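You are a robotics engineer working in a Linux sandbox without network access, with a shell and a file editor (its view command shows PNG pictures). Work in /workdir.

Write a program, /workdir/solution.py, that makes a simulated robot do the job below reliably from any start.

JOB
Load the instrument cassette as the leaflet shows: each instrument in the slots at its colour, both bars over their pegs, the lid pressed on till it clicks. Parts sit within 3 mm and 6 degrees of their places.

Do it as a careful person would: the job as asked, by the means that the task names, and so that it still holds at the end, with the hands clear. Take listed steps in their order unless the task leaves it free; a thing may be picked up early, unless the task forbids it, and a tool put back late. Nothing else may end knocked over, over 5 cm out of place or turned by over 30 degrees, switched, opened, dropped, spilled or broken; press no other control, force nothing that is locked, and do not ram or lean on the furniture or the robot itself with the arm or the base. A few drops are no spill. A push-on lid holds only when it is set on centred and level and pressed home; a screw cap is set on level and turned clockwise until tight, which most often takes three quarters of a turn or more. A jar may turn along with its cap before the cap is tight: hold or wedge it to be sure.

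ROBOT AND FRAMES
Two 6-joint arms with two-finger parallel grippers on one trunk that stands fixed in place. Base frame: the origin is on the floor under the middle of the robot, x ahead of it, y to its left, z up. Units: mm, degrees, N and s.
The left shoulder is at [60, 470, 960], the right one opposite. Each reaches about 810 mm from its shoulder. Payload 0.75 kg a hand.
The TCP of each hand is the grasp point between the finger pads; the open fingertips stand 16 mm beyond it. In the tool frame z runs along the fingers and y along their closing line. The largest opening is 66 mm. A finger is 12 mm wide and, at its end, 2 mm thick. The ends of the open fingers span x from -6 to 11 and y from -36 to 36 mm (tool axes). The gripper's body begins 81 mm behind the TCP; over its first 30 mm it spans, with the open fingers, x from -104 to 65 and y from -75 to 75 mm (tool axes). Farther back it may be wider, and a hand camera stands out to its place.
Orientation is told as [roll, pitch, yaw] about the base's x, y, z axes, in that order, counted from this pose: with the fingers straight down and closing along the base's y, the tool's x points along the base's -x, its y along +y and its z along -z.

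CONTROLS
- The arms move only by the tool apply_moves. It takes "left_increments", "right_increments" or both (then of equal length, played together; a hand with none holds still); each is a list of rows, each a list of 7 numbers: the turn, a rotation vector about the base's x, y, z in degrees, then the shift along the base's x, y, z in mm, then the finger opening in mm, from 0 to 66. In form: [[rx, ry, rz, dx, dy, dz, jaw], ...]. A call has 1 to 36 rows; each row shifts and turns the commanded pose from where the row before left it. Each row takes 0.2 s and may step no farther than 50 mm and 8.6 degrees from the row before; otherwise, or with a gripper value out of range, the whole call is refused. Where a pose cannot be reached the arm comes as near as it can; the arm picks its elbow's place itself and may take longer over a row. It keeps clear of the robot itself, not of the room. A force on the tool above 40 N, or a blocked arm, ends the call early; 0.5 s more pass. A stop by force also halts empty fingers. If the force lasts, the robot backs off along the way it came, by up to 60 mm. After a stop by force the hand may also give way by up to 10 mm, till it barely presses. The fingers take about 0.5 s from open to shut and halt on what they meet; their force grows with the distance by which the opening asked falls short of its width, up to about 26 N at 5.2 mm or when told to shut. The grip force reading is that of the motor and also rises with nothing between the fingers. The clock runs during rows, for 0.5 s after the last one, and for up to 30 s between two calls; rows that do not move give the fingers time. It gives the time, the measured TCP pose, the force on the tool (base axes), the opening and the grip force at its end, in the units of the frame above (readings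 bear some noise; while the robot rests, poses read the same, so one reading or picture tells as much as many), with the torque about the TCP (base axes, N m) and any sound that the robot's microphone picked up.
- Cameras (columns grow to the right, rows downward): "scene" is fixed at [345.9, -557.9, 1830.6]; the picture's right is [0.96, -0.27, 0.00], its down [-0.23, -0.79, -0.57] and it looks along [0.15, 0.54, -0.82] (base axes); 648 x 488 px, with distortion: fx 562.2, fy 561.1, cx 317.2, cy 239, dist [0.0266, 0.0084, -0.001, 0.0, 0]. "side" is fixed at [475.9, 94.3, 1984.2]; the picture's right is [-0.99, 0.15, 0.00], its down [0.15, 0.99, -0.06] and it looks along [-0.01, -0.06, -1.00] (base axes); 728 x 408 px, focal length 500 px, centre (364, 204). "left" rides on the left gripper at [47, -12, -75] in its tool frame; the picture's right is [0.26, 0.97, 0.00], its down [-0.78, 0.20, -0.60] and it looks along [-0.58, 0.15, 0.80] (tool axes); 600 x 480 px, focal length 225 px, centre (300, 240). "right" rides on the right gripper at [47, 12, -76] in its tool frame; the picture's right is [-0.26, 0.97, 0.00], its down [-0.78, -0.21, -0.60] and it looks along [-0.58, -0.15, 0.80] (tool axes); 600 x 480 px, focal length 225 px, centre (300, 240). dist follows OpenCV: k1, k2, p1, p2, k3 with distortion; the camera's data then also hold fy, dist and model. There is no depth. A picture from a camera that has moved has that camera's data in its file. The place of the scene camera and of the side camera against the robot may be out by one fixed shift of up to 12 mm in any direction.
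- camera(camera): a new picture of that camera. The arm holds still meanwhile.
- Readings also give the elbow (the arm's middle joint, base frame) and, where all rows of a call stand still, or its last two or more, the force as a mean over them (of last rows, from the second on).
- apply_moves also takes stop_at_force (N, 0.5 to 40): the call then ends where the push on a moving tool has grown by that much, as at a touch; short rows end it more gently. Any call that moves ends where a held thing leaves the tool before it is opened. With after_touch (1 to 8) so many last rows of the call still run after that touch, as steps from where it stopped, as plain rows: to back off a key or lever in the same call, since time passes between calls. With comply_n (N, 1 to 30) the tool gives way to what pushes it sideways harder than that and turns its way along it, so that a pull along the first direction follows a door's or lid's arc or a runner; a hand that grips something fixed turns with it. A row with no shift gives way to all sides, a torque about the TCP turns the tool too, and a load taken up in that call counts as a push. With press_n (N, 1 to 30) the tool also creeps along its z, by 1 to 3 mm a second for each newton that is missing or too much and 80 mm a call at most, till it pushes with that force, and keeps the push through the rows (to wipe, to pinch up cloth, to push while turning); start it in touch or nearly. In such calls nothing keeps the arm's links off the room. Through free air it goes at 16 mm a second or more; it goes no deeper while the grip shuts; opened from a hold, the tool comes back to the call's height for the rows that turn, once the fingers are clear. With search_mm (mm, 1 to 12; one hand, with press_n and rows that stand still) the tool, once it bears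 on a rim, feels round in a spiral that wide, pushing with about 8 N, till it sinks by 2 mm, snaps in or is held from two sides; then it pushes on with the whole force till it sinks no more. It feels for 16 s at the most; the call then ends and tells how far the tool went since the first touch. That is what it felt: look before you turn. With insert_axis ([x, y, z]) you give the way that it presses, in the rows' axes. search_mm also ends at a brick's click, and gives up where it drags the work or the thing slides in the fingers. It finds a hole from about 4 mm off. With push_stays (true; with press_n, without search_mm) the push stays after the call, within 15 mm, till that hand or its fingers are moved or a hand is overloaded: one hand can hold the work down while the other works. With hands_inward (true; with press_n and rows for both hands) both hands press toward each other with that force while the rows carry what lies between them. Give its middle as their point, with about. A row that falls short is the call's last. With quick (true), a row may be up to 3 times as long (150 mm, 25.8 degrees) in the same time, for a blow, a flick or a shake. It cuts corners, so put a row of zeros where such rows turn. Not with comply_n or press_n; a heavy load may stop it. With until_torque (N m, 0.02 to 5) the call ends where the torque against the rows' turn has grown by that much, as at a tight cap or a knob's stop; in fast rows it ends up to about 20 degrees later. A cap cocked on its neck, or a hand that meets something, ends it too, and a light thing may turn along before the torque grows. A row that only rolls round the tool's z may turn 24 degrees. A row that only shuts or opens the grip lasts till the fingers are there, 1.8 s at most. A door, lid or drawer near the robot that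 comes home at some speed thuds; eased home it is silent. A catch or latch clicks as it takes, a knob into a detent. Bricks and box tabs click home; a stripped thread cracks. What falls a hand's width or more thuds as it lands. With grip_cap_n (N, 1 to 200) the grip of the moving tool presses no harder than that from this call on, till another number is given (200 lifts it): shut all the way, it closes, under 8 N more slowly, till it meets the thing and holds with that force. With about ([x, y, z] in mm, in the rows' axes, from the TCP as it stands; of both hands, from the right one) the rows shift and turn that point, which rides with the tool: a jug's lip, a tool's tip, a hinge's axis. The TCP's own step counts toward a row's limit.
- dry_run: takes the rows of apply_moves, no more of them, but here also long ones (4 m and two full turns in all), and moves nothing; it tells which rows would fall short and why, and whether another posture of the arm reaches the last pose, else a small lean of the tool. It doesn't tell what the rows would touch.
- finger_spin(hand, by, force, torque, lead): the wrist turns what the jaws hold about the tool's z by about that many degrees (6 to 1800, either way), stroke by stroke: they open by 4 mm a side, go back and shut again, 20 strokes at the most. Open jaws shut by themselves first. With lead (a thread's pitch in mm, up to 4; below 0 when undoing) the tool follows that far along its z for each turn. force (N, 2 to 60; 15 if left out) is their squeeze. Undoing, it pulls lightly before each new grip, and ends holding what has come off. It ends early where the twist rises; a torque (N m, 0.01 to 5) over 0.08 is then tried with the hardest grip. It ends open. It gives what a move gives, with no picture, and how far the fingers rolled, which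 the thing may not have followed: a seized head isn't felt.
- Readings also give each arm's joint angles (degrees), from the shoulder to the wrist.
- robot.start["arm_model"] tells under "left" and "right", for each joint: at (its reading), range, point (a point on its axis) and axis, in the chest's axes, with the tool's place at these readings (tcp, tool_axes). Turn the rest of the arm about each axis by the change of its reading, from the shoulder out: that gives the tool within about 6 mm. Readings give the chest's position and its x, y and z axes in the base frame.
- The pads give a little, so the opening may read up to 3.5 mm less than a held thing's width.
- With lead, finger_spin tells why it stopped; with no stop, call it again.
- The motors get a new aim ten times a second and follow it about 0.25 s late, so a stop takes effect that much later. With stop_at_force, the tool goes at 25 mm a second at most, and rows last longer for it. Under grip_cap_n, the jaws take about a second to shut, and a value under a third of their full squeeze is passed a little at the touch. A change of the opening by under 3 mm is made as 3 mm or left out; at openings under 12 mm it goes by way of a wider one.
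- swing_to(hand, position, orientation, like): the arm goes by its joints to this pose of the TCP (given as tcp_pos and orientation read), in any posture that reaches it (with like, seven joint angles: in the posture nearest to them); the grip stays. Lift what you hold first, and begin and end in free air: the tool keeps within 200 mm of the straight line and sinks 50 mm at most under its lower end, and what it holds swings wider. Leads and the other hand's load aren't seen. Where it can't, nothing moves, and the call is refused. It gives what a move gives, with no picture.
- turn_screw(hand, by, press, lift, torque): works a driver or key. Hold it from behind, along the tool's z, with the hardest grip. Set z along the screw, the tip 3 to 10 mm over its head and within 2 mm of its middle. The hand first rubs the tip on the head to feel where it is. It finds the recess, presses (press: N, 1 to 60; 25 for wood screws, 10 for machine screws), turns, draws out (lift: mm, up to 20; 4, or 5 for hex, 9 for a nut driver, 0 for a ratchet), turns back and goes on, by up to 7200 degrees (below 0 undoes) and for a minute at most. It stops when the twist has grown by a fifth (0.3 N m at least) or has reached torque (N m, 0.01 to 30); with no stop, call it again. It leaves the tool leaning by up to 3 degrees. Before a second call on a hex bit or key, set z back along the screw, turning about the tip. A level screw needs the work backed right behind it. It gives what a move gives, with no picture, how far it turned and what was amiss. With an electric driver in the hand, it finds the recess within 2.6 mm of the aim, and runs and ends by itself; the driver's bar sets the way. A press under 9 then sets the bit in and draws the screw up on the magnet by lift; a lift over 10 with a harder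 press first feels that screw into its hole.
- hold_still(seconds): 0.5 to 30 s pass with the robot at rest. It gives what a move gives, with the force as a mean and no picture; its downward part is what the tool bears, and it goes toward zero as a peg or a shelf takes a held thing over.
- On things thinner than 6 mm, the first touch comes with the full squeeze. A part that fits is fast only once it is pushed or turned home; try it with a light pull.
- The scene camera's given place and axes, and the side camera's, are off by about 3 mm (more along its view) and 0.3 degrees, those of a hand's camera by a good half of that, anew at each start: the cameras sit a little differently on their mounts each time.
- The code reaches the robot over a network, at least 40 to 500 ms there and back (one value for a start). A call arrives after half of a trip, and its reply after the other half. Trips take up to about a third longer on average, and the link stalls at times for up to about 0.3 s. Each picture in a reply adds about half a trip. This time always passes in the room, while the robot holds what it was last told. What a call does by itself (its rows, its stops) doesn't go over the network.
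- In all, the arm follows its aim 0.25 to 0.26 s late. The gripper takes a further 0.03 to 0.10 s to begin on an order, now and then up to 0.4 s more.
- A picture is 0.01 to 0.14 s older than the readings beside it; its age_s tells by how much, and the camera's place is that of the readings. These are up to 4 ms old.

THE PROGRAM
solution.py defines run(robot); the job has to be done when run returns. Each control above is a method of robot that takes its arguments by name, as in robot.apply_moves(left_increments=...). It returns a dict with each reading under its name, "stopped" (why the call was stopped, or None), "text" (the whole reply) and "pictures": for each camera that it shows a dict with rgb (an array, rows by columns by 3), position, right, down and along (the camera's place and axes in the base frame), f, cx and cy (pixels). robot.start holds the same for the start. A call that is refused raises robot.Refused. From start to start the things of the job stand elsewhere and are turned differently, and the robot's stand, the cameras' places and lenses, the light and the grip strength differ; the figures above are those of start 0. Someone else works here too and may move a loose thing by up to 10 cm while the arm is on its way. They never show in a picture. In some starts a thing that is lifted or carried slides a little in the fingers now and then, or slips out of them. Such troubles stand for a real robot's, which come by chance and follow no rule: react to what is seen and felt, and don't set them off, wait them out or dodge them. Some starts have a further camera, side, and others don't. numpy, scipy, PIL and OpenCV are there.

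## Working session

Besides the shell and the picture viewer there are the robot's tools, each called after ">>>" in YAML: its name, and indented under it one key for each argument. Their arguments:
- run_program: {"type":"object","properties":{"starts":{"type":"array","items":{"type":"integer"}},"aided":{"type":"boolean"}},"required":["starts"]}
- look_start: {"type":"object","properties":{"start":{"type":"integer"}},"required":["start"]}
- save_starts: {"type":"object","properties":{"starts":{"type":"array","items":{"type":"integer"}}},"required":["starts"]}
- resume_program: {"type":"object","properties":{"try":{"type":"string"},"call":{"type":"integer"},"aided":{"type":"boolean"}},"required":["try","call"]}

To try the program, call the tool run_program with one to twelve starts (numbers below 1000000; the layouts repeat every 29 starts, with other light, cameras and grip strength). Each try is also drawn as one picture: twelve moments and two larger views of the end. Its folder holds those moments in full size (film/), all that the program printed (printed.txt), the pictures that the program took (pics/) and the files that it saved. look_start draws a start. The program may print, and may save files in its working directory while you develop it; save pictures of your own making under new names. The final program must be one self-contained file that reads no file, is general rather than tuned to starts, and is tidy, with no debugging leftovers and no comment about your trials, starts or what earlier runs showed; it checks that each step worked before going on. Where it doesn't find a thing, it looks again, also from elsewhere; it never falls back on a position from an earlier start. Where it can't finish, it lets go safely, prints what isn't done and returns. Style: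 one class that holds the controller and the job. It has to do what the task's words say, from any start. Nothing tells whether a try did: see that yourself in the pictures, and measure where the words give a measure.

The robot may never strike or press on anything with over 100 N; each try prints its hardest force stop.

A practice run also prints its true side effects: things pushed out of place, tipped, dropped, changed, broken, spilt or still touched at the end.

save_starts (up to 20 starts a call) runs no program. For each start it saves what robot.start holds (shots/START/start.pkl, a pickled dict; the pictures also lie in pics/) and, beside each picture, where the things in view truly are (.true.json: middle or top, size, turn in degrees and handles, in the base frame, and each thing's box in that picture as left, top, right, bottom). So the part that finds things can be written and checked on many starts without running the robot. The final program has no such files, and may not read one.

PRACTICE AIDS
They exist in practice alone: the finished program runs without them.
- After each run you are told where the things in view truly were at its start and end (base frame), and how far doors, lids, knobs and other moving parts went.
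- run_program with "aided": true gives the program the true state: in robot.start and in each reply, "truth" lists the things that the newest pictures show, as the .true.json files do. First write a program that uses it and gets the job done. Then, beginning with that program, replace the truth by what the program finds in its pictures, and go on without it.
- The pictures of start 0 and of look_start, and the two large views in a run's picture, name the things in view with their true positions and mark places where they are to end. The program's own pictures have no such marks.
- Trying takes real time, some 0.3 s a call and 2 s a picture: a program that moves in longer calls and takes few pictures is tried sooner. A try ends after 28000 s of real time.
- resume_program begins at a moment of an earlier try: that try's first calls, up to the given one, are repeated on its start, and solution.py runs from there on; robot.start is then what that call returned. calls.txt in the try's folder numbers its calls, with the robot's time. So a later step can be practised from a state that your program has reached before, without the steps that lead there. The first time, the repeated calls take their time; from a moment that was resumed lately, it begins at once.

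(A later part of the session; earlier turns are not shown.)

```bash
cd /workdir && ls && ls src runs && wc -l src/* && cat src/a_base.py src/b_motion.py
```

```text
c1.py
c2.py
c3.py
c4.py
c5.py
c6.py
c7.py
core.py
dev.py
e1.py
ed.py
grid.py
harness.py
k1.py
k2.py
k3.py
kin.py
lay.py
m3.pkl
m3.py
mk.sh
mlog.py
mock.py
mont.py
off.py
old
pics
runs
shots
solution.py
src
src_v1
start0
t1.py
t2.py
t3.py
t4.py
t5.py
u1.py
u2.py
u3.py
u4.py
u5.py
u6.py
u7.py
v
runs:
002_start1
004_start2
005_start2
006_start0
006_start11
006_start2
007_start2
007_start5
007_start7
008_start2
008_start5
009_start2
010_start2
011_start17
011_start2
011_start24
012_start2
013_start2
014_start2
015_start2
016_start2
017_start2
018_start0
018_start2
018_start5
019_start5
020_start13
020_start16
020_start17
020_start23
020_start24
020_start8

src:
a_base.py
b_motion.py
c_vision.py
d_parts.py
debug.py
e_plan.py
f_job.py
x_data.py
x_fric.py
x_job.py
x_low.py
x_rep.py
  169 src/a_base.py
  219 src/b_motion.py
  226 src/c_vision.py
  123 src/d_parts.py
   83 src/debug.py
  169 src/e_plan.py
  235 src/f_job.py
   27 src/x_data.py
   55 src/x_fric.py
    6 src/x_job.py
   19 src/x_low.py
   61 src/x_rep.py
 1392 total
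"""Load the instrument cassette: six instruments, two retaining bars, then the lid.

All poses are 4 x 4 matrices in the cassette's frame (origin in the middle of its floor, x away
from the robot, z up; mm and degrees). The perforation of the floor serves as a calibration
target: each hand picture that shows it refines that arm's joint offsets and camera mount.
"""
from itertools import product
from types import SimpleNamespace

import cv2
import numpy as np
from scipy.optimize import least_squares
from scipy.spatial import cKDTree
from scipy.spatial.transform import Rotation

# The arms: moving joints, how far each sags and sticks (degrees) at a middling reach, and how stiff
# it is (N mm per square degree).
JOINTS = [0, 1, 3, 4, 5, 6]
SAG = np.array([0.0, 1.1, 0.6, 0.0, 0.15, 0.0])
SLACK = np.array([0.2, 0.65, 0.42, 0.18, 0.14, 0.28])
STIFFNESS = np.array([60.0, 60.0, 42.0, 15.0, 14.0, 8.0])
STRAIGHTEST = 35.5
FINGERS_DOWN = np.diag([-1.0, 1.0, -1.0, 1.0])

# The hand in the tool's frame: a finger as two convex pieces (y counted from its pad), and the body.
BLADE = np.array([(-1, 0, 16.5), (8.5, 0, 16.5), (-1, 2.5, 16.5), (8.5, 2.5, 16.5),
                  (-20, 7.5, -55), (20.5, 5, -40), (-20, 25, -55), (21, 23, -38)])
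KNUCKLE = np.array([(x, y, z) for y in (6, 26) for x, z in
                    [(20, -39), (25, -43), (27, -50), (25, -57), (20, -72), (-20, -72), (-21, -57)]])
BODY = [((-104, -22, -135), (-60, 22, -96)), ((-20, -75, -105), (20, 75, -81)),
        ((-60, -35, -200), (45, 35, -90)), ((35, -25, -100), (65, 25, -63))]
PAD = np.array([3.7, 0.0, 11.0])

# The cassette.
HUES = dict(green=135, red=0, blue=220, orange=22, purple=275, yellow=47, teal=183)
INSTRUMENTS = ["green", "red", "blue", "orange", "purple", "yellow"]
HOLE_PITCH = 9.5
FLOOR_HOLES = np.array([(i - 8.5, j - 8.5, 0) for i in range(18) for j in range(18)]) * HOLE_PITCH + (-0.75, 1.25, 0)
LID_HOLES = FLOOR_HOLES[(np.abs(FLOOR_HOLES[:, 0] - 4) > 33) | (np.abs(FLOOR_HOLES[:, 1]) > 48)]
SLOT_PITCH, SLOT_Z, BAR_Z, LID_Z = 25.0, 12.5, 23.5, 36.0
RIM = np.array([93.0, 95.0, 32.5])
COMB_X, COMB_TOP, PEG_Y, PEG_TOP = 34.0, 17.0, 79.0, 27.5
BOARD = -5.5
TAB_DEPTH = 12.0

# The parts, each with its x along its length: half sizes of what is gripped (of the lid, the handle).
HALF = dict(instrument=np.array([55, 5.5, 5.5]), bar=np.array([88, 7, 5.0]), lid=np.array([25, 7.5, 8.0]))
SPAN = dict(instrument=COMB_X, bar=PEG_Y, lid=90.0)
TIP_DEPTHS = dict(instrument=(8.0, 4.5), bar=(6.0, 4.0), lid=(4.0,))
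HOVER = dict(instrument=12.0, bar=12.5, lid=16.0)
DROP = dict(instrument=1.0, bar=2.0, lid=1.0)
AIM = dict(instrument=0.8, bar=0.55, lid=0.7)
GRIP_OFFSETS = dict(instrument=(0, -12, 12, -30, 30), bar=(20, 0, -25, 45, -50, -66, -78), lid=(0,))


def unit(v):
    v = np.asarray(v, float)
    return v / np.linalg.norm(v, axis=-1, keepdims=True)


def length(v):
    return float(np.linalg.norm(v))


def turn(x=0.0, y=0.0, z=0.0):
    """Pose that turns by a rotation vector."""
    T = np.eye(4)
    T[:3, :3] = cv2.Rodrigues(np.radians([float(x), float(y), float(z)]))[0]
    return T


def shift(x=0.0, y=0.0, z=0.0):
    T = np.eye(4)
    T[:3, 3] = x, y, z
    return T


def frame(axes, origin):
    """Pose from three nearly orthogonal axes and an origin."""
    u, _, v = np.linalg.svd(np.array(axes, float).T)
    T = shift(*origin)
    T[:3, :3] = u @ v
    return T


def inverse(T):
    return np.linalg.inv(T)


def carry(T, points):
    return np.asarray(points, float) @ T[:3, :3].T + T[:3, 3]


def nudged(T, step):
    """The pose shifted by step[:3] and turned about its own origin by step[3:], in outer axes."""
    out = turn(*step[3:]) @ T
    out[:3, 3] = T[:3, 3] + step[:3]
    return out


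def gap(goal, start):
    """The step that nudges start onto goal."""
    R = goal[:3, :3] @ start[:3, :3].T
    v = np.array([R[2, 1] - R[1, 2], R[0, 2] - R[2, 0], R[1, 0] - R[0, 1]]) / 2
    sine, cosine = length(v), (np.trace(R) - 1) / 2
    if cosine < -0.99:
        v = Rotation.from_matrix(R).as_rotvec()
    elif sine > 1e-9:
        v *= np.arctan2(sine, cosine) / sine
    return np.concatenate([goal[:3, 3] - start[:3, 3], np.degrees(v)])


def heading(v):
    return float(np.degrees(np.arctan2(v[1], v[0])))


def wrapped(angle, period=360.0):
    return (angle + period / 2) % period - period / 2


def block(low, high):
    """The eight corners of a box."""
    return np.array([(x, y, z) for z in (low[2], high[2]) for y in (low[1], high[1]) for x in (low[0], high[0])], float)


def filled(corners, counts):
    """A lattice of points through a solid with eight corners, with so many points along x, y and z."""
    x, y, z = (np.linspace((1, 0), (0, 1), count) for count in counts)
    return np.einsum("ak,bj,ci,kjid->abcd", z, y, x, np.reshape(corners, (2, 2, 2, 3))).reshape(-1, 3)


def project(view, points):
    p = carry(inverse(view.pose), points)
    return p[..., :2] / np.maximum(p[..., 2:], 1.0) * view.focal + view.centre


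def on_level(view, pixels, z):
    """Where the rays through the pixels meet the level z."""
    d = (np.asarray(pixels, float) - view.centre) / view.focal
    d = np.concatenate([d, np.ones(d.shape[:-1] + (1,))], -1) @ view.pose[:3, :3].T
    return view.pose[:3, 3] + d * (z - view.pose[2, 3]) / np.minimum(d[..., 2:], -1e-3)


def sample(image, pixels):
    """Values of an image at a 2-D array of pixel positions; zero outside."""
    pixels = np.asarray(pixels, np.float32)
    return cv2.remap(image, pixels[..., 0], pixels[..., 1], cv2.INTER_LINEAR)


# The top of the lid's plate, seen from the middle of its handle.
PLATE = shift(z=-HALF["lid"][2]) @ turn(z=90)


class CassetteLoader:
    """Controller for both arms and the job of loading the cassette."""

    def __init__(self, robot):
        self.robot = robot
        self.reply = robot.start
        self.left, self.right = self.new_arm("left"), self.new_arm("right")
        self.arms = {"left": self.left, "right": self.right}
        self.cassette = np.eye(4)
        self.slots = {}
        self.stands = []
        self.clicked = False
        self.parts = [self.new_part(colour + " instrument", "instrument", colour) for colour in INSTRUMENTS]
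        self.parts += [self.new_part("first bar", "bar", "teal"), self.new_part("second bar", "bar", "teal"),
                       self.new_part("lid", "lid", "teal")]
        self.body = np.vstack([filled(block(low, high), np.subtract(high, low) // 11 + 2) for low, high in BODY])

    # ---------------------------------------------------------------- kinematics

    def new_arm(self, name):
        start = self.robot.start
        model, picture = start["arm_model"][name], start["pictures"][name]
        chest = frame(start["chest axes"], start["chest position"])
        camera = frame([picture[k] for k in ("right", "down", "along")], picture["position"])
        arm = SimpleNamespace(
            name=name, zero=np.array(model["at"])[JOINTS], limits=np.array(model["range"])[JOINTS],
            points=carry(chest, model["point"])[JOINTS],
            axes=unit(np.array(model["axis"])[JOINTS]) @ chest[:3, :3].T,
            home=chest @ frame(model["tool_axes"], model["tcp"]),
            given_mount=inverse(self.read_pose(name)) @ camera,
            base=np.eye(4), offsets=np.zeros(6), sightings=[], jaw=66.0, load=None, held=None,
            head=0.0 if name == "left" else 75.0, parked=False,
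            aim=None, side=np.zeros(6), bias=np.zeros(6))
        arm.mount = arm.given_mount
        self.read_joints(arm)
        return arm

    def read_pose(self, name):
        T = shift(*self.reply[name + "_tcp_pos"])
        T[:3, :3] = Rotation.from_euler("xyz", self.reply[name + "_orientation"], degrees=True).as_matrix()
        return T @ FINGERS_DOWN

    def read_joints(self, arm):
        """Joint angles from the coarse joint readings and the finer pose reading together."""
        q = np.array(self.reply[arm.name + "_joint angles"])[JOINTS]
        T, jacobian = self.chain(arm, q)
        weights = np.array([1, 1, 1, 3, 3, 3.0])
        system = np.vstack([jacobian * weights[:, None], 3 * np.eye(6)])
        misfit = np.concatenate([gap(self.read_pose(arm.name), T) * weights, np.zeros(6)])
        arm.q = q + np.linalg.lstsq(system, misfit, rcond=None)[0]
        arm.width = self.reply[arm.name + "_grip_width"]

    def accept(self, reply):
        self.reply = reply
        self.clicked |= any(word in str(reply.get("heard")) for word in ("snap", "click"))
        for arm in self.arms.values():
            self.read_joints(arm)

    @staticmethod
    def chain(arm, q):
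        """Tool pose in the robot's frame at these joint angles, and its Jacobian."""
        T, axes, points = np.eye(4), np.empty((6, 3)), np.empty((6, 3))
        for i in range(6):
            axes[i], points[i] = T[:3, :3] @ arm.axes[i], T[:3, :3] @ arm.points[i] + T[:3, 3]
            link = turn(*arm.axes[i] * (q[i] - arm.zero[i]))
            link[:3, 3] = arm.points[i] - link[:3, :3] @ arm.points[i]
            T = T @ link
        T = T @ arm.home
        return T, np.vstack([np.radians(np.cross(axes, T[:3, 3] - points)).T, axes.T])

    def tool(self, arm):
        """Where the tool truly is."""
        return arm.base @ self.chain(arm, arm.q + arm.offsets)[0]

    def solve(self, arm, goal, seed=None, spare=0.0):
        """Joint readings at which the tool truly is at the goal, or None if out of reach."""
        goal = inverse(arm.base) @ goal
        wrist = carry(goal, carry(inverse(arm.home), arm.points[4])) - arm.points[1]
        if length(wrist) > 597 - spare:
            return None
        if seed is None:
            swung = wrapped(heading(wrist) - heading(arm.points[4] - arm.points[1]))
            q = np.array([arm.zero[0] + swung * arm.axes[0, 2], 20, 70, 0, 70, 0])
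            T, jacobian = self.chain(arm, q)
            q[5] = gap(goal, T)[3:] @ jacobian[3:, 5]
        else:
            q = seed + arm.offsets
        for _ in range(40):
            T, jacobian = self.chain(arm, q)
            error = gap(goal, T)
            if np.abs(error).max() < 0.005:
                q = q - arm.offsets
                if seed is None:
                    q[5] = wrapped(q[5])
                margin = 2 + spare
                inside = np.all(q > arm.limits[:, 0] + margin) and np.all(q < arm.limits[:, 1] - margin)
                return q if inside and q[2] > STRAIGHTEST + spare and q[4] > 8 + spare else None
            step = np.linalg.solve(jacobian.T @ jacobian + 1e-4 * np.eye(6), jacobian.T @ error)
            q = q + step * min(1.0, 20 / np.abs(step).max())
        return None

    # ---------------------------------------------------------------- motion

    def lag(self, arm, q):
        """How far the joints rest from their aim, having last moved to arm.side."""
        load = np.ones(6)
        load[1] = length((self.chain(arm, q)[0][:3, 3] - arm.points[1])[:2]) / 550
        return (SAG - arm.side * SLACK) * load + arm.bias

    def send(self, arm, aims, rest=2, **options):
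        """Play joint aims as rows of the robot's own increments."""
        rows, T = [], self.chain(arm, arm.aim)[0]
        for aim in aims:
            previous, T = T, self.chain(arm, aim)[0]
            step = gap(T, previous)
            count = int(max(length(step[:3]) / 48, length(step[3:]) / 8.4)) + 1
            rows += [[*(step[3:] / count).tolist(), *(step[:3] / count).tolist(), arm.jaw]] * count
            arm.aim = aim
        rows += [[0.0] * 6 + [arm.jaw]] * rest
        for i in range(0, len(rows), 36):
            self.accept(self.robot.apply_moves(**{arm.name + "_increments": rows[i:i + 36]}, **options))
            if self.reply["stopped"]:
                arm.side, arm.bias = np.zeros(6), np.zeros(6)
                arm.aim = arm.q - self.lag(arm, arm.q)
                raise RuntimeError("the %s arm was stopped: %s" % (arm.name, self.reply["stopped"]))

    def follow(self, arm, path):
        """Move along joint readings, taking up the slack wherever a joint reverses."""
        aims, previous, extreme = [], arm.q, arm.q
        for q in path:
            travel = q - extreme
            reverses = (travel * arm.side <= 0) & (np.abs(travel) > 0.06)
            arm.side = np.where(reverses, np.sign(travel), arm.side)
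            extreme = np.where(travel * arm.side > 0, q, extreme)
            if not aims:
                aims.append(previous - self.lag(arm, previous))
            aims.append(q - self.lag(arm, q))
        self.send(arm, aims)
        arm.bias = arm.bias + arm.q - arm.aim - self.lag(arm, arm.q)

    def move(self, arm, *goals, stride=24.0):
        """Move the tool along straight lines through the goals, easing in and out."""
        path, start, q = [], self.tool(arm), arm.q
        for goal in goals:
            step, first, last = gap(goal, start), q, self.solve(arm, goal, q)
            if last is None:
                raise RuntimeError("a pose is out of the %s arm's reach" % arm.name)
            count = int(1.5 * max(length(step[:3]) / stride, length(step[3:]) / 5)) + 2
            for part in (1 - np.cos(np.pi * np.arange(1, count + 1) / count)) / 2:
                q = self.solve(arm, nudged(start, step * part), q)
                q = first + (last - first) * part if q is None else q
                path.append(q)
            start = goal
        self.follow(arm, path)

    def settle(self, arm, goal, points, across, height, tries=6):
        """Correct the pose until the points (tool frame) are that near to where the goal puts them.

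        Small errors are taken out by the wrist and the shoulder alone: the other joints stay stuck.
        """
        goal = inverse(arm.base) @ goal
        for attempt in range(tries + 1):
            T, jacobian = self.chain(arm, arm.q + arm.offsets)
            errors, whole = carry(goal, points) - carry(T, points), gap(goal, T)
            aside, rise = np.linalg.norm(errors[:, :2], axis=1).max(), errors[:, 2].mean()
            if aside < across and abs(rise) < height:
                return True
            if attempt == tries:
                return False
            if length(errors[:, :2].mean(0)) > 3.5 or length(whole[3:5]) > 3 or abs(rise) > 20:
                step = np.linalg.lstsq(jacobian, whole, rcond=None)[0]
            else:
                levers = carry(T, points) - T[:3, 3]
                rates = jacobian[:3] + np.radians(np.cross(jacobian[3:].T, levers[:, None])).transpose(0, 2, 1)
                system, wanted, joints = rates[:, :2].reshape(-1, 6), errors[:, :2].ravel(), [3, 4, 5]
                if abs(rise) > 0.8 * height:
                    system, wanted, joints = np.vstack([system, rates[:, 2].mean(0)]), np.append(wanted, rise), [1, 3, 4, 5]
                step = np.zeros(6)
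                step[joints] = np.linalg.lstsq(system[:, joints], wanted, rcond=None)[0]
            count = int(abs(rise) / 3) + 1
            self.follow(arm, [arm.q + step * (i + 1) / count for i in range(count)])

    def above(self, arm, goal, rise):
        """The pose from which the shoulder alone lowers the tool by so much onto the goal."""
        q = self.solve(arm, goal, arm.q)
        if q is None:
            raise RuntimeError("a pose is out of the %s arm's reach" % arm.name)
        q[1] += rise / self.chain(arm, q)[1][2, 1]
        return arm.base @ self.chain(arm, q + arm.offsets)[0]

    def lower(self, arm, goal, points):
        """Lower the points (tool frame) to the goal by the shoulder alone. Returns the height that is left."""
        def left():
            return np.mean(carry(self.tool(arm), points)[:, 2] - carry(goal, points)[:, 2])

        bias = arm.bias
        for _ in range(3):
            height = left()
            if height < 1.0:
                break
            step = np.eye(6)[1] * -height / self.chain(arm, arm.q)[1][2, 1]
            self.follow(arm, np.linspace(arm.q, arm.q + step, int(height / 2.5) + 2)[1:])
            if left() > max(height - 0.7, 2.5):
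                break
        arm.bias = bias
        return left()

    def press(self, arm):
        """Push straight down, harder and harder, till there is a click; then ease off."""
        rest, give = arm.aim, -self.chain(arm, arm.q)[1][2] / STIFFNESS
        for force in range(6, 60, 3):
            clicked = self.clicked
            self.send(arm, np.linspace(arm.aim, rest + give * force, 3)[1:])
            if clicked or length(self.reply[arm.name + "_wrist_force"]) > 34:
                break
        self.send(arm, np.linspace(arm.aim, rest, 7)[1:])

    def swing(self, arm, q):
        """Go by the joints to these readings. The first swing also tells where the robot is aiming."""
        if arm.aim is None:
            arm.side = np.sign(q - arm.q) * (np.abs(q - arm.q) > 2)
            arm.aim = q - self.lag(arm, q)
            T = self.chain(arm, arm.aim)[0] @ FINGERS_DOWN
            try:
                return self.accept(self.robot.swing_to(
                    hand=arm.name, position=T[:3, 3].tolist(), like=np.insert(arm.aim, 2, 0.0).tolist(),
                    orientation=Rotation.from_matrix(T[:3, :3]).as_euler("xyz", degrees=True).tolist()))
            except self.robot.Refused:
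                arm.side = np.zeros(6)
                arm.aim = arm.q - self.lag(arm, arm.q)
        self.follow(arm, np.linspace(arm.q, q, int(length((q - arm.q) * (2, 2, 2, 1, 1, 1)) / 7) + 2)[1:])

    def set_jaw(self, arm, opening, rest=4, **options):
        arm.jaw = float(opening)
        self.send(arm, [], rest=rest, **options)
```

```bash
cd /workdir && cat src/c_vision.py src/d_parts.py
```

```text
    # ---------------------------------------------------------------- pictures

    def new_view(self, name, picture):
        """An undistorted, white-balanced picture with its camera's pose and the part of it left free."""
        focal = np.array([picture["f"], picture.get("fy", picture["f"])], float)
        centre = np.array([picture["cx"], picture["cy"]]) - 0.5
        rgb = np.asarray(picture["rgb"], np.float32)
        if np.any(picture.get("dist")):
            matrix = np.array([[focal[0], 0, centre[0]], [0, focal[1], centre[1]], [0, 0, 1]])
            rgb = cv2.undistort(rgb, matrix, np.array(picture["dist"], float))
        high, low = rgb.max(2), rgb.min(2)
        pale = (low > 0.75 * high) & (high > np.percentile(high, 60)) & (high < 250)
        if pale.sum() > 500:
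            white = np.median(rgb[pale], axis=0)
            rgb = rgb * (white.mean() / white)
        view = SimpleNamespace(name=name, rgb=rgb, focal=focal, centre=centre, tints={},
                               free=np.ones(rgb.shape[:2], np.float32))
        if name in self.arms:
            arm = self.arms[name]
            view.pose = arm.mount
            for piece in (BLADE, KNUCKLE):
                for side in (1, -1):
                    corners = project(view, (piece + (0, arm.width / 2, 0)) * (1, side, 1))
                    cv2.fillConvexPoly(view.free, cv2.convexHull(np.round(corners).astype(np.int32)), 0)
            view.free = cv2.erode(view.free, np.ones((5, 5), np.uint8))
            view.pose = self.tool(arm) @ arm.mount
        else:
            view.pose = self.left.base @ frame([picture[k] for k in ("right", "down", "along")],
                                               picture["position"])
        return view

    def snap(self, name):
        return self.new_view(name, self.robot.camera(camera=name)["pictures"][name])

    @staticmethod
    def tint(view, colour):
        """How strongly each pixel shows the colour, and whether it is of that colour at all."""
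        if colour not in view.tints:
            r, g, b = cv2.split(cv2.GaussianBlur(view.rgb, (0, 0), 0.6))
            angle = np.radians(HUES[colour])
            u, v = r - (g + b) / 2, (g - b) * 0.866
            along, beside = u * np.cos(angle) + v * np.sin(angle), v * np.cos(angle) - u * np.sin(angle)
            spread = 0.21 if colour in ("red", "orange", "yellow") else 0.4
            strength = (along * np.clip(2.5 - 1.5 * np.abs(beside) / (spread * np.abs(along) + 2), 0, 1)).clip(0)
            strength = (strength / (np.maximum(np.maximum(r, g), b) + 60)).astype(np.float32)
            view.tints[colour] = strength, (strength > (0.17 if colour == "teal" else 0.19)) * view.free
        return view.tints[colour]

    @staticmethod
    def find_holes(view, plane, extent):
        """Centres (x, y in the plane) of the dark holes seen on a plane, within the extent."""
        steps = np.arange(-extent, extent, 0.5)
        pixels = project(view, carry(plane, np.stack(np.meshgrid(steps, steps, [0.0]), -1)[:, :, 0]))
        grey = np.log(sample(view.rgb.mean(2), pixels) + 10)
        core = cv2.GaussianBlur(grey, (0, 0), 2.2)
        response = cv2.GaussianBlur(grey, (0, 0), 3.6) - core
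        peaks = (response == cv2.dilate(response, np.ones((9, 9), np.uint8))) & (response > 0.012)
        free = cv2.erode(sample(view.free, pixels), np.ones((15, 15), np.uint8), borderValue=0)
        rows, columns = np.nonzero(peaks & (free > 0.99))
        if not len(rows):
            return np.zeros((0, 2))
        circle = 9 * np.exp(2j * np.pi * np.arange(16) / 16)
        ring = sample(core, np.stack([columns[:, None] + circle.real, rows[:, None] + circle.imag], -1))
        ring -= core[rows, columns, None]
        whole = ring.min(1) > 0.6 * ring.mean(1)
        fine = []
        for dr, dc in ((0, 1), (1, 0)):
            before, at, after = (response[rows + k * dr, columns + k * dc] for k in (-1, 0, 1))
            fine.append((after - before) / (2 * (2 * at - before - after) + 1e-9))
        return (np.column_stack([columns + fine[0], rows + fine[1]]) / 2 - extent)[whole]

    @staticmethod
    def number_holes(points):
        """Which points form a square lattice of about unit pitch, and the map onto its cells."""
        distances, neighbours = cKDTree(points).query(points, 5)
        links = (points[neighbours[:, 1:]] - points[:, None]) @ (1, 1j)
        regular = np.abs(distances[:, 1:] - 1) < 0.2
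        seeds = sorted(np.nonzero(regular.sum(1) >= 3)[0], key=lambda i: length(points[i]) - 2 * regular[i].sum())
        best = np.zeros(len(points), bool), None
        for seed in seeds[:48:8]:
            angle = np.degrees(np.angle(np.sum(links[seed][regular[seed]] ** 4)) / 4)
            mapping = (turn(z=-angle) @ shift(*-points[seed]))[np.ix_([0, 1, 3], [0, 1, 3])]
            for radius in (1.6, 2.5, 4, 6, 9, 13, 26, 26):
                cells = cv2.perspectiveTransform(points[None], mapping)[0]
                used = np.linalg.norm(cells - np.round(cells), axis=1) < (0.25 if radius < 10 else 0.12)
                used &= np.linalg.norm(cells, axis=1) < radius
                spread = np.ptp(np.round(cells[used]), axis=0).min() if used.any() else 0
                if used.sum() >= 16 and spread >= 3:
                    found = cv2.findHomography(points[used], np.round(cells[used]))[0]
                    mapping = mapping if found is None else found
                elif used.sum() >= 4 and spread >= 1:
                    known = np.column_stack([points[used], np.ones(used.sum())])
                    mapping[:2] = np.linalg.lstsq(known, np.round(cells[used]), rcond=None)[0].T
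            if used.sum() > best[0].sum():
                best = used, mapping
        return best

    def fit_holes(self, view, guess, doubt, pattern, marks, walled=False):
        """Pose of a perforated plate near the guess (doubt: by how many mm that is likely off).

        The lattice repeats, so each step of it is scored by the holes that are and aren't seen and by
        the marks (colour: points on the plate). Returns score, pose and the holes seen, or None.
        """
        extent = 125
        points = self.find_holes(view, guess, extent)
        used, mapping = self.number_holes(points / HOLE_PITCH) if len(points) >= 25 else (np.zeros(1), None)
        if used.sum() < 25:
            return None
        cells = np.round(cv2.perspectiveTransform(points[None, used] / HOLE_PITCH, mapping)[0])
        pixels = project(view, carry(guess, np.pad(points[used], ((0, 0), (0, 1)))))

        def adjusted(pose, holes, seen, **options):
            fit = least_squares(lambda step: (project(view, carry(nudged(pose, step), holes)) - seen).ravel(),
                                np.zeros(6), **options)
            return nudged(pose, fit.x), np.linalg.norm(fit.fun.reshape(-1, 2), axis=1)

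        holes = np.pad((cells - mapping[:2, 2] / mapping[2, 2]) * HOLE_PITCH, ((0, 0), (0, 1)))
        lattice = adjusted(guess @ turn(z=-heading(mapping[:, 0])), holes, pixels, method="lm")[0]
        steps = np.mgrid[-12:13, -12:13, 0:1].reshape(3, -1).T[:, None] * HOLE_PITCH
        steps = steps + wrapped(holes[0] - pattern[0], HOLE_PITCH)
        eye = (inverse(lattice) @ view.pose)[:3, 3] - steps

        def showing(spots):
            at = project(view, carry(lattice, spots + steps))
            visible = (sample(view.free, at) > 0.5) & np.all(np.abs(spots + steps) < extent - 4, -1)
            if walled:
                rim = spots + (eye - spots) * (RIM[2] - spots[:, 2:]) / (eye - spots)[..., 2:]
                visible &= np.all(np.abs(rim[..., :2]) < RIM[:2] - 6.5, -1)
            return at, visible

        distances, match = cKDTree(holes).query(pattern + steps, distance_upper_bound=1)
        visible, marked, matched = showing(pattern)[1], 0, 0
        for colour, spots in marks.items():
            at, shown = showing(spots)
            marked, matched = marked + shown.sum(1), matched + np.sum(shown * sample(self.tint(view, colour)[1], at), 1)
        away = project(view, carry(lattice, steps[:, 0])) - project(view, guess[:3, 3])
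        away = np.linalg.norm(away / view.focal, axis=1) * length((view.pose - guess)[:3, 3])
        scores = (np.sum(visible * (1.5 * (distances < 1) - 0.5), 1) + 2.5 * matched - marked
                  - np.minimum(2 * (away / doubt) ** 2, 14 + away / 10))
        second, best = np.argsort(scores)[-2:]
        seen = distances[best] < 1
        self.last_holes = round(scores[best] - scores[second]), int(seen.sum()), int(visible[best].sum()), int(matched[best]), int(marked[best])
        if scores[best] < scores[second] + 4 or seen.sum() < 25 or matched[best] < 0.4 * marked[best] - 2:
            return None
        pose, errors = adjusted(lattice @ shift(*steps[best, 0]), pattern[seen], pixels[match[best, seen]],
                                loss="cauchy", f_scale=0.2)
        good = errors < 0.7
        return (scores[best], pose, pattern[seen][good]) if good.sum() >= max(25, 0.7 * seen.sum()) else None

    # ---------------------------------------------------------------- calibration

    def calibrate(self, arm):
        """Fit joint offsets, camera mount and the arm's place to its sightings of the floor."""
        sightings = arm.sightings[:7] + arm.sightings[7:][-14:]
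        start = arm.base

        def model(x):
            return (turn(z=x[3]) @ shift(*x[:3]) @ start, np.concatenate([[0], x[4:9]]),
                    nudged(arm.given_mount, x[9:]))

        def misfit(x):
            base, offsets, mount = model(x)
            errors = [gap(base @ self.chain(arm, s.q + offsets)[0] @ mount @ s.seen, s.place)
                      * s.weights * (3 if s is sightings[-1] else 1) for s in sightings]
            return np.concatenate(errors + [x / ([30] * 3 + [3] + [1, 1, 2.5, 2.5, 2.5] + [1.7] * 3 + [0.17] * 3)])

        first = np.concatenate([np.zeros(4), arm.offsets[1:], gap(arm.mount, arm.given_mount)])
        arm.base, arm.offsets, arm.mount = model(least_squares(misfit, first, method="lm", xtol=1e-4, ftol=1e-4).x)

    def sight_floor(self, arm, view):
        """If the view shows the cassette's floor, calibrate on it, or note that the cassette has moved."""
        loaded = [part.colour for part in self.parts if part.done]
        marks = {colour: np.array([(x, y, SLOT_Z) for x in (-46, -20, -7, 7, 20, 46)] if colour in loaded else
                                  [(x, y + side, 0) for x in (-9, 0, 9) for side in (-5.5, 5.5)])
                 for colour, y in self.slots.items()}
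        novice = len(arm.sightings) < 4
        found = self.fit_holes(view, self.cassette, 15 if novice else 3, FLOOR_HOLES, marks, walled=True)
        if found is None:
            return False
        _, pose, holes = found
        middle = shift(*holes.mean(0))
        error = gap(pose @ middle, self.cassette @ middle)
        self.last_floor = error
        if not novice and max(length(error[:2]), 2.5 * abs(error[5])) > 4:
            for part in self.parts:
                if part.done:
                    part.pose = pose @ inverse(self.cassette) @ part.pose
            self.cassette = pose
            return True
        narrowest = np.sqrt(np.linalg.eigvalsh(np.cov(holes[:, :2].T))[0])
        tilt = 0.04 + 0.08 * length((view.pose - pose @ middle)[:3, 3]) / narrowest / np.sqrt(len(holes))
        arm.sightings.append(SimpleNamespace(
            q=arm.q, seen=inverse(view.pose) @ pose @ middle, place=self.cassette @ middle,
            weights=1 / np.array([0.25, 0.25, 0.3, tilt, tilt, 0.06])))
        self.calibrate(arm)
        view.pose = self.tool(arm) @ arm.mount
        return True

    def find_tags(self, view):
        """The cassette's pose from its row of colour tags, or None."""
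        level = view.pose[2, 3] - 500
        blobs = []
        for colour in INSTRUMENTS:
            mask = self.tint(view, colour)[1].astype(np.uint8)
            count, labels, boxes, _ = cv2.connectedComponentsWithStats(mask)
            for i in np.nonzero(boxes[1:, 4] > 25)[0] + 1:
                points = on_level(view, np.argwhere(labels == i)[:, ::-1], level)[:, :2]
                sides = np.sqrt(12 * np.linalg.eigvalsh(np.cov(points.T)).clip(0))
                if sides[1] < 2.2 * sides[0]:
                    blobs.append((points.mean(0), np.sqrt(sides.prod()), colour))
        rows = []
        for first, size, colour in blobs:
            for last, _, other in blobs:
                step = (last - first) / 5
                if other == colour or not 0.6 < size / max(length(step), 1e-6) < 1.15:
                    continue
                row = [min(blobs, key=lambda b: length(b[0] - first - k * step)) for k in range(6)]
                worst = max(length(b[0] - first - k * step) for k, b in enumerate(row))
                scale = SLOT_PITCH / length(step)
                middle = np.append((first + last) / 2, level)
                middle = view.pose[:3, 3] + (middle - view.pose[:3, 3]) * scale
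                in_reach = length(carry(inverse(self.left.base), middle) - self.left.points[1]) < 850
                if len({b[2] for b in row}) == 6 and worst * scale < 5 and in_reach and step[1] > 0:
                    rows.append((worst * scale, shift(*middle) @ turn(z=heading(step) - 90), [b[2] for b in row]))
        return min(rows, key=lambda row: row[0])[1:] if rows else None

    # ---------------------------------------------------------------- finding the parts

    @staticmethod
    def new_part(name, kind, colour):
        half = HALF[kind]
        if kind == "instrument":
            ring = np.exp(2j * np.pi * np.arange(20) / 20)
            hull = np.array([(x, radius * c.real, radius * c.imag) for c in ring
                             for x, radius in [(-54.3, 2.6), (-45, 5.5), (45, 5.5), (54.3, 2.6)]])
        else:
            hull = np.vstack([block(-half + cut, half - cut) for cut in 1 - np.eye(3)])
        return SimpleNamespace(name=name, kind=kind, colour=colour, half=half, hull=hull, home=None,
                               pose=None, done=False)

    def search(self, view, part, near, radius):
        """Rough pose of the best match for the part's coloured body within the radius, or None."""
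        long, wide = part.half[:2]
        steps = np.arange(-radius - long, radius + long + 1, 2.0)
        grid = np.stack(np.meshgrid(steps, steps, [0.0]), -1)[:, :, 0] + near[:3, 3]
        pixels = project(view, grid)
        coloured, free = sample(self.tint(view, part.colour)[1], pixels), sample(view.free, pixels)
        for other in self.parts:
            if other is not part and other.colour == part.colour and other.pose is not None:
                coloured[np.all(np.abs(carry(inverse(other.pose), grid)[..., :2]) < other.half[:2] + 4, -1)] = 0
        if coloured.sum() < 0.4 * long * wide:
            return None
        window = tuple(slice(max(k.min() - int(long), 0), k.max() + int(long)) for k in np.nonzero(coloured))
        grid, coloured, free = grid[window], coloured[window], free[window]
        distance = np.linalg.norm(grid - near[:3, 3], axis=-1)
        penalty = np.where(distance > radius, 9, 0.1 * distance / radius)
        span = np.arange(-int(long / 2) - 6, int(long / 2) + 7) * 2.0
        best = 0.4, None
        for angle in heading(near[:, 0]) + np.arange(-90, 90, 3):
            spot = (span[None] + 1j * span[:, None]) * np.exp(-1j * np.radians(angle))
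            outside = np.maximum(np.abs(spot.real) - long, np.abs(spot.imag) - wide)
            core, flank = (outside < -1).astype(np.float32), (np.abs(outside - 8) < 3).astype(np.float32)
            score = (cv2.filter2D(2 * coloured - free, -1, core / core.sum(), borderType=cv2.BORDER_CONSTANT)
                     - cv2.filter2D(coloured, -1, flank / flank.sum(), borderType=cv2.BORDER_CONSTANT) - penalty)
            at = np.unravel_index(score.argmax(), score.shape)
            if score[at] > best[0]:
                best = score[at], shift(*grid[at]) @ turn(z=angle) if distance[at] < radius - 3 else None
        return best[1]

    def trace(self, view, part, pose, reach):
        """Points of the part's outline at this pose, and the colour edges found within reach (mm) of them."""
        corners = project(view, carry(pose, part.hull))
        ring = cv2.convexHull(corners.astype(np.float32), returnPoints=False)[:, 0]
        sides = corners[np.roll(ring, -1)] - corners[ring]
        ends = np.cumsum(np.linalg.norm(sides, axis=1))
        marks = np.linspace(0, ends[-1], 300, endpoint=False)
        side = np.searchsorted(ends, marks, "right")
        back = ((ends[side] - marks) / np.linalg.norm(sides[side], axis=1))[:, None]
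        points = part.hull[ring[side]] * back + part.hull[np.roll(ring, -1)[side]] * (1 - back)
        pixels, normals = project(view, carry(pose, points)), unit(sides[side][:, ::-1] * (1, -1))
        limit = np.maximum(reach * view.focal[0] / carry(inverse(view.pose) @ pose, points)[:, 2:].clip(30), 2.0)
        offsets = np.arange(-limit.max() - 2, limit.max() + 2.1, 0.5)
        probes = pixels[:, None] + normals[:, None] * offsets[:, None]
        profile, free = sample(self.tint(view, part.colour)[0], probes), sample(view.free, probes) > 0.99
        fall = (profile[:, :-4] - profile[:, 4:]) * free[:, :-4] * free[:, 4:]
        before, peak, after, offsets = fall[:, :-2], fall[:, 1:-1], fall[:, 2:], offsets[3:-3]
        merit = peak * (peak >= before) * (peak > after) * (before > 0) * (after > 0) * (np.abs(offsets) < limit)
        at = np.argmax(merit * (1 - 0.3 * (offsets / limit) ** 2), 1)
        fine = 0.25 * (after - before) / np.maximum(2 * peak - before - after, 1e-6)
        edge, found = offsets[at] + fine[np.arange(len(at)), at], merit.max(1) > 0.045
        visible = sample(view.free, pixels[None])[0] > 0.99
        return points[found], (pixels + normals * edge[:, None])[found], normals[found], visible.sum()

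    def fit_outline(self, view, part, guess, doubts):
        """The part's pose from its outline, or None; doubts are in its own axes (mm, degrees).

        An outline tells little about a tilt, so the guess's tilt is kept unless it is clearly wrong;
        and only the length tells the height, so that is kept while an end is out of sight.
        """
        def posed(x):
            return guess @ nudged(np.eye(4), x[:6])

        def misfit(x):
            errors = np.sum((project(view, carry(posed(x), points)) - edges) * normals, 1) + x[6]
            return np.sign(errors) * softness * np.sqrt(np.log1p((errors / softness) ** 2))

        x, doubts, height = np.zeros(7), np.append(doubts, 1.0), doubts[2]
        for reach, softness in [(7, 3.0), (4, 1.5), (2, 0.7), (1.6, 0.7), (1.2, 0.5)]:
            points, edges, normals, visible = self.trace(view, part, posed(x), reach)
            if len(points) < 40:
                return None
            doubts[2] = height if np.ptp(points[:, 0]) > 1.95 * part.half[0] else 0.05
            x = least_squares(lambda x: np.concatenate([misfit(x) / 1.3, x / doubts]), x, method="lm",
                              xtol=1e-4, ftol=1e-4).x
            if reach == 2:
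                self.free_fit = x.copy()
                doubts[3:5] = np.where(np.abs(x[3:5]) < (5, 2), 0.02, doubts[3:5])
        self.last_fit = (len(points), int(np.sum(np.abs(misfit(x)) < 0.6)), int(visible), round(float(x[6]), 2)), edges
        return posed(x) if np.sum(np.abs(misfit(x)) < 0.6) > max(40, 0.45 * visible) else None

    def fit_lid(self, view, guess, doubt):
        """The lid's pose from its perforation, which isn't the same both ways round, or None."""
        marks = {"teal": np.array([(x, y, 2 * HALF["lid"][2]) for x in (-4, 4) for y in (-20, -10, 0, 10, 20)])}
        fits = [self.fit_holes(view, guess @ turn(z=angle) @ PLATE, doubt, LID_HOLES, marks) for angle in (0, 180)]
        fits = [fit for fit in fits if fit is not None]
        return max(fits, key=lambda fit: fit[0])[1] @ inverse(PLATE) if fits else None

    def spot(self, view, part, near, radius):
        """Take the part's pose from the view if it lies within the radius."""
        pose = self.search(view, part, near, radius)
        if pose is not None and part.kind == "lid":
            pose = self.fit_lid(view, pose, 6)
        elif pose is not None:
            pose = self.fit_outline(view, part, pose, (8, 8, 8, 2, 1.5, 8))
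        if pose is not None:
            part.pose = pose
        return pose is not None

    def spot_in_hand(self, arm, view):
        """Take the pose of the load between the fingers from the view."""
        part, tool = arm.load, self.tool(arm)
        if part.kind == "lid":
            pose = self.fit_lid(view, tool @ arm.held, 3)
        else:
            pose = self.fit_outline(view, part, tool @ arm.held, (2.5, 1, 1, 1.5, 1.5, 1))
        if pose is not None:
            arm.held = inverse(tool) @ pose
        return pose is not None
```

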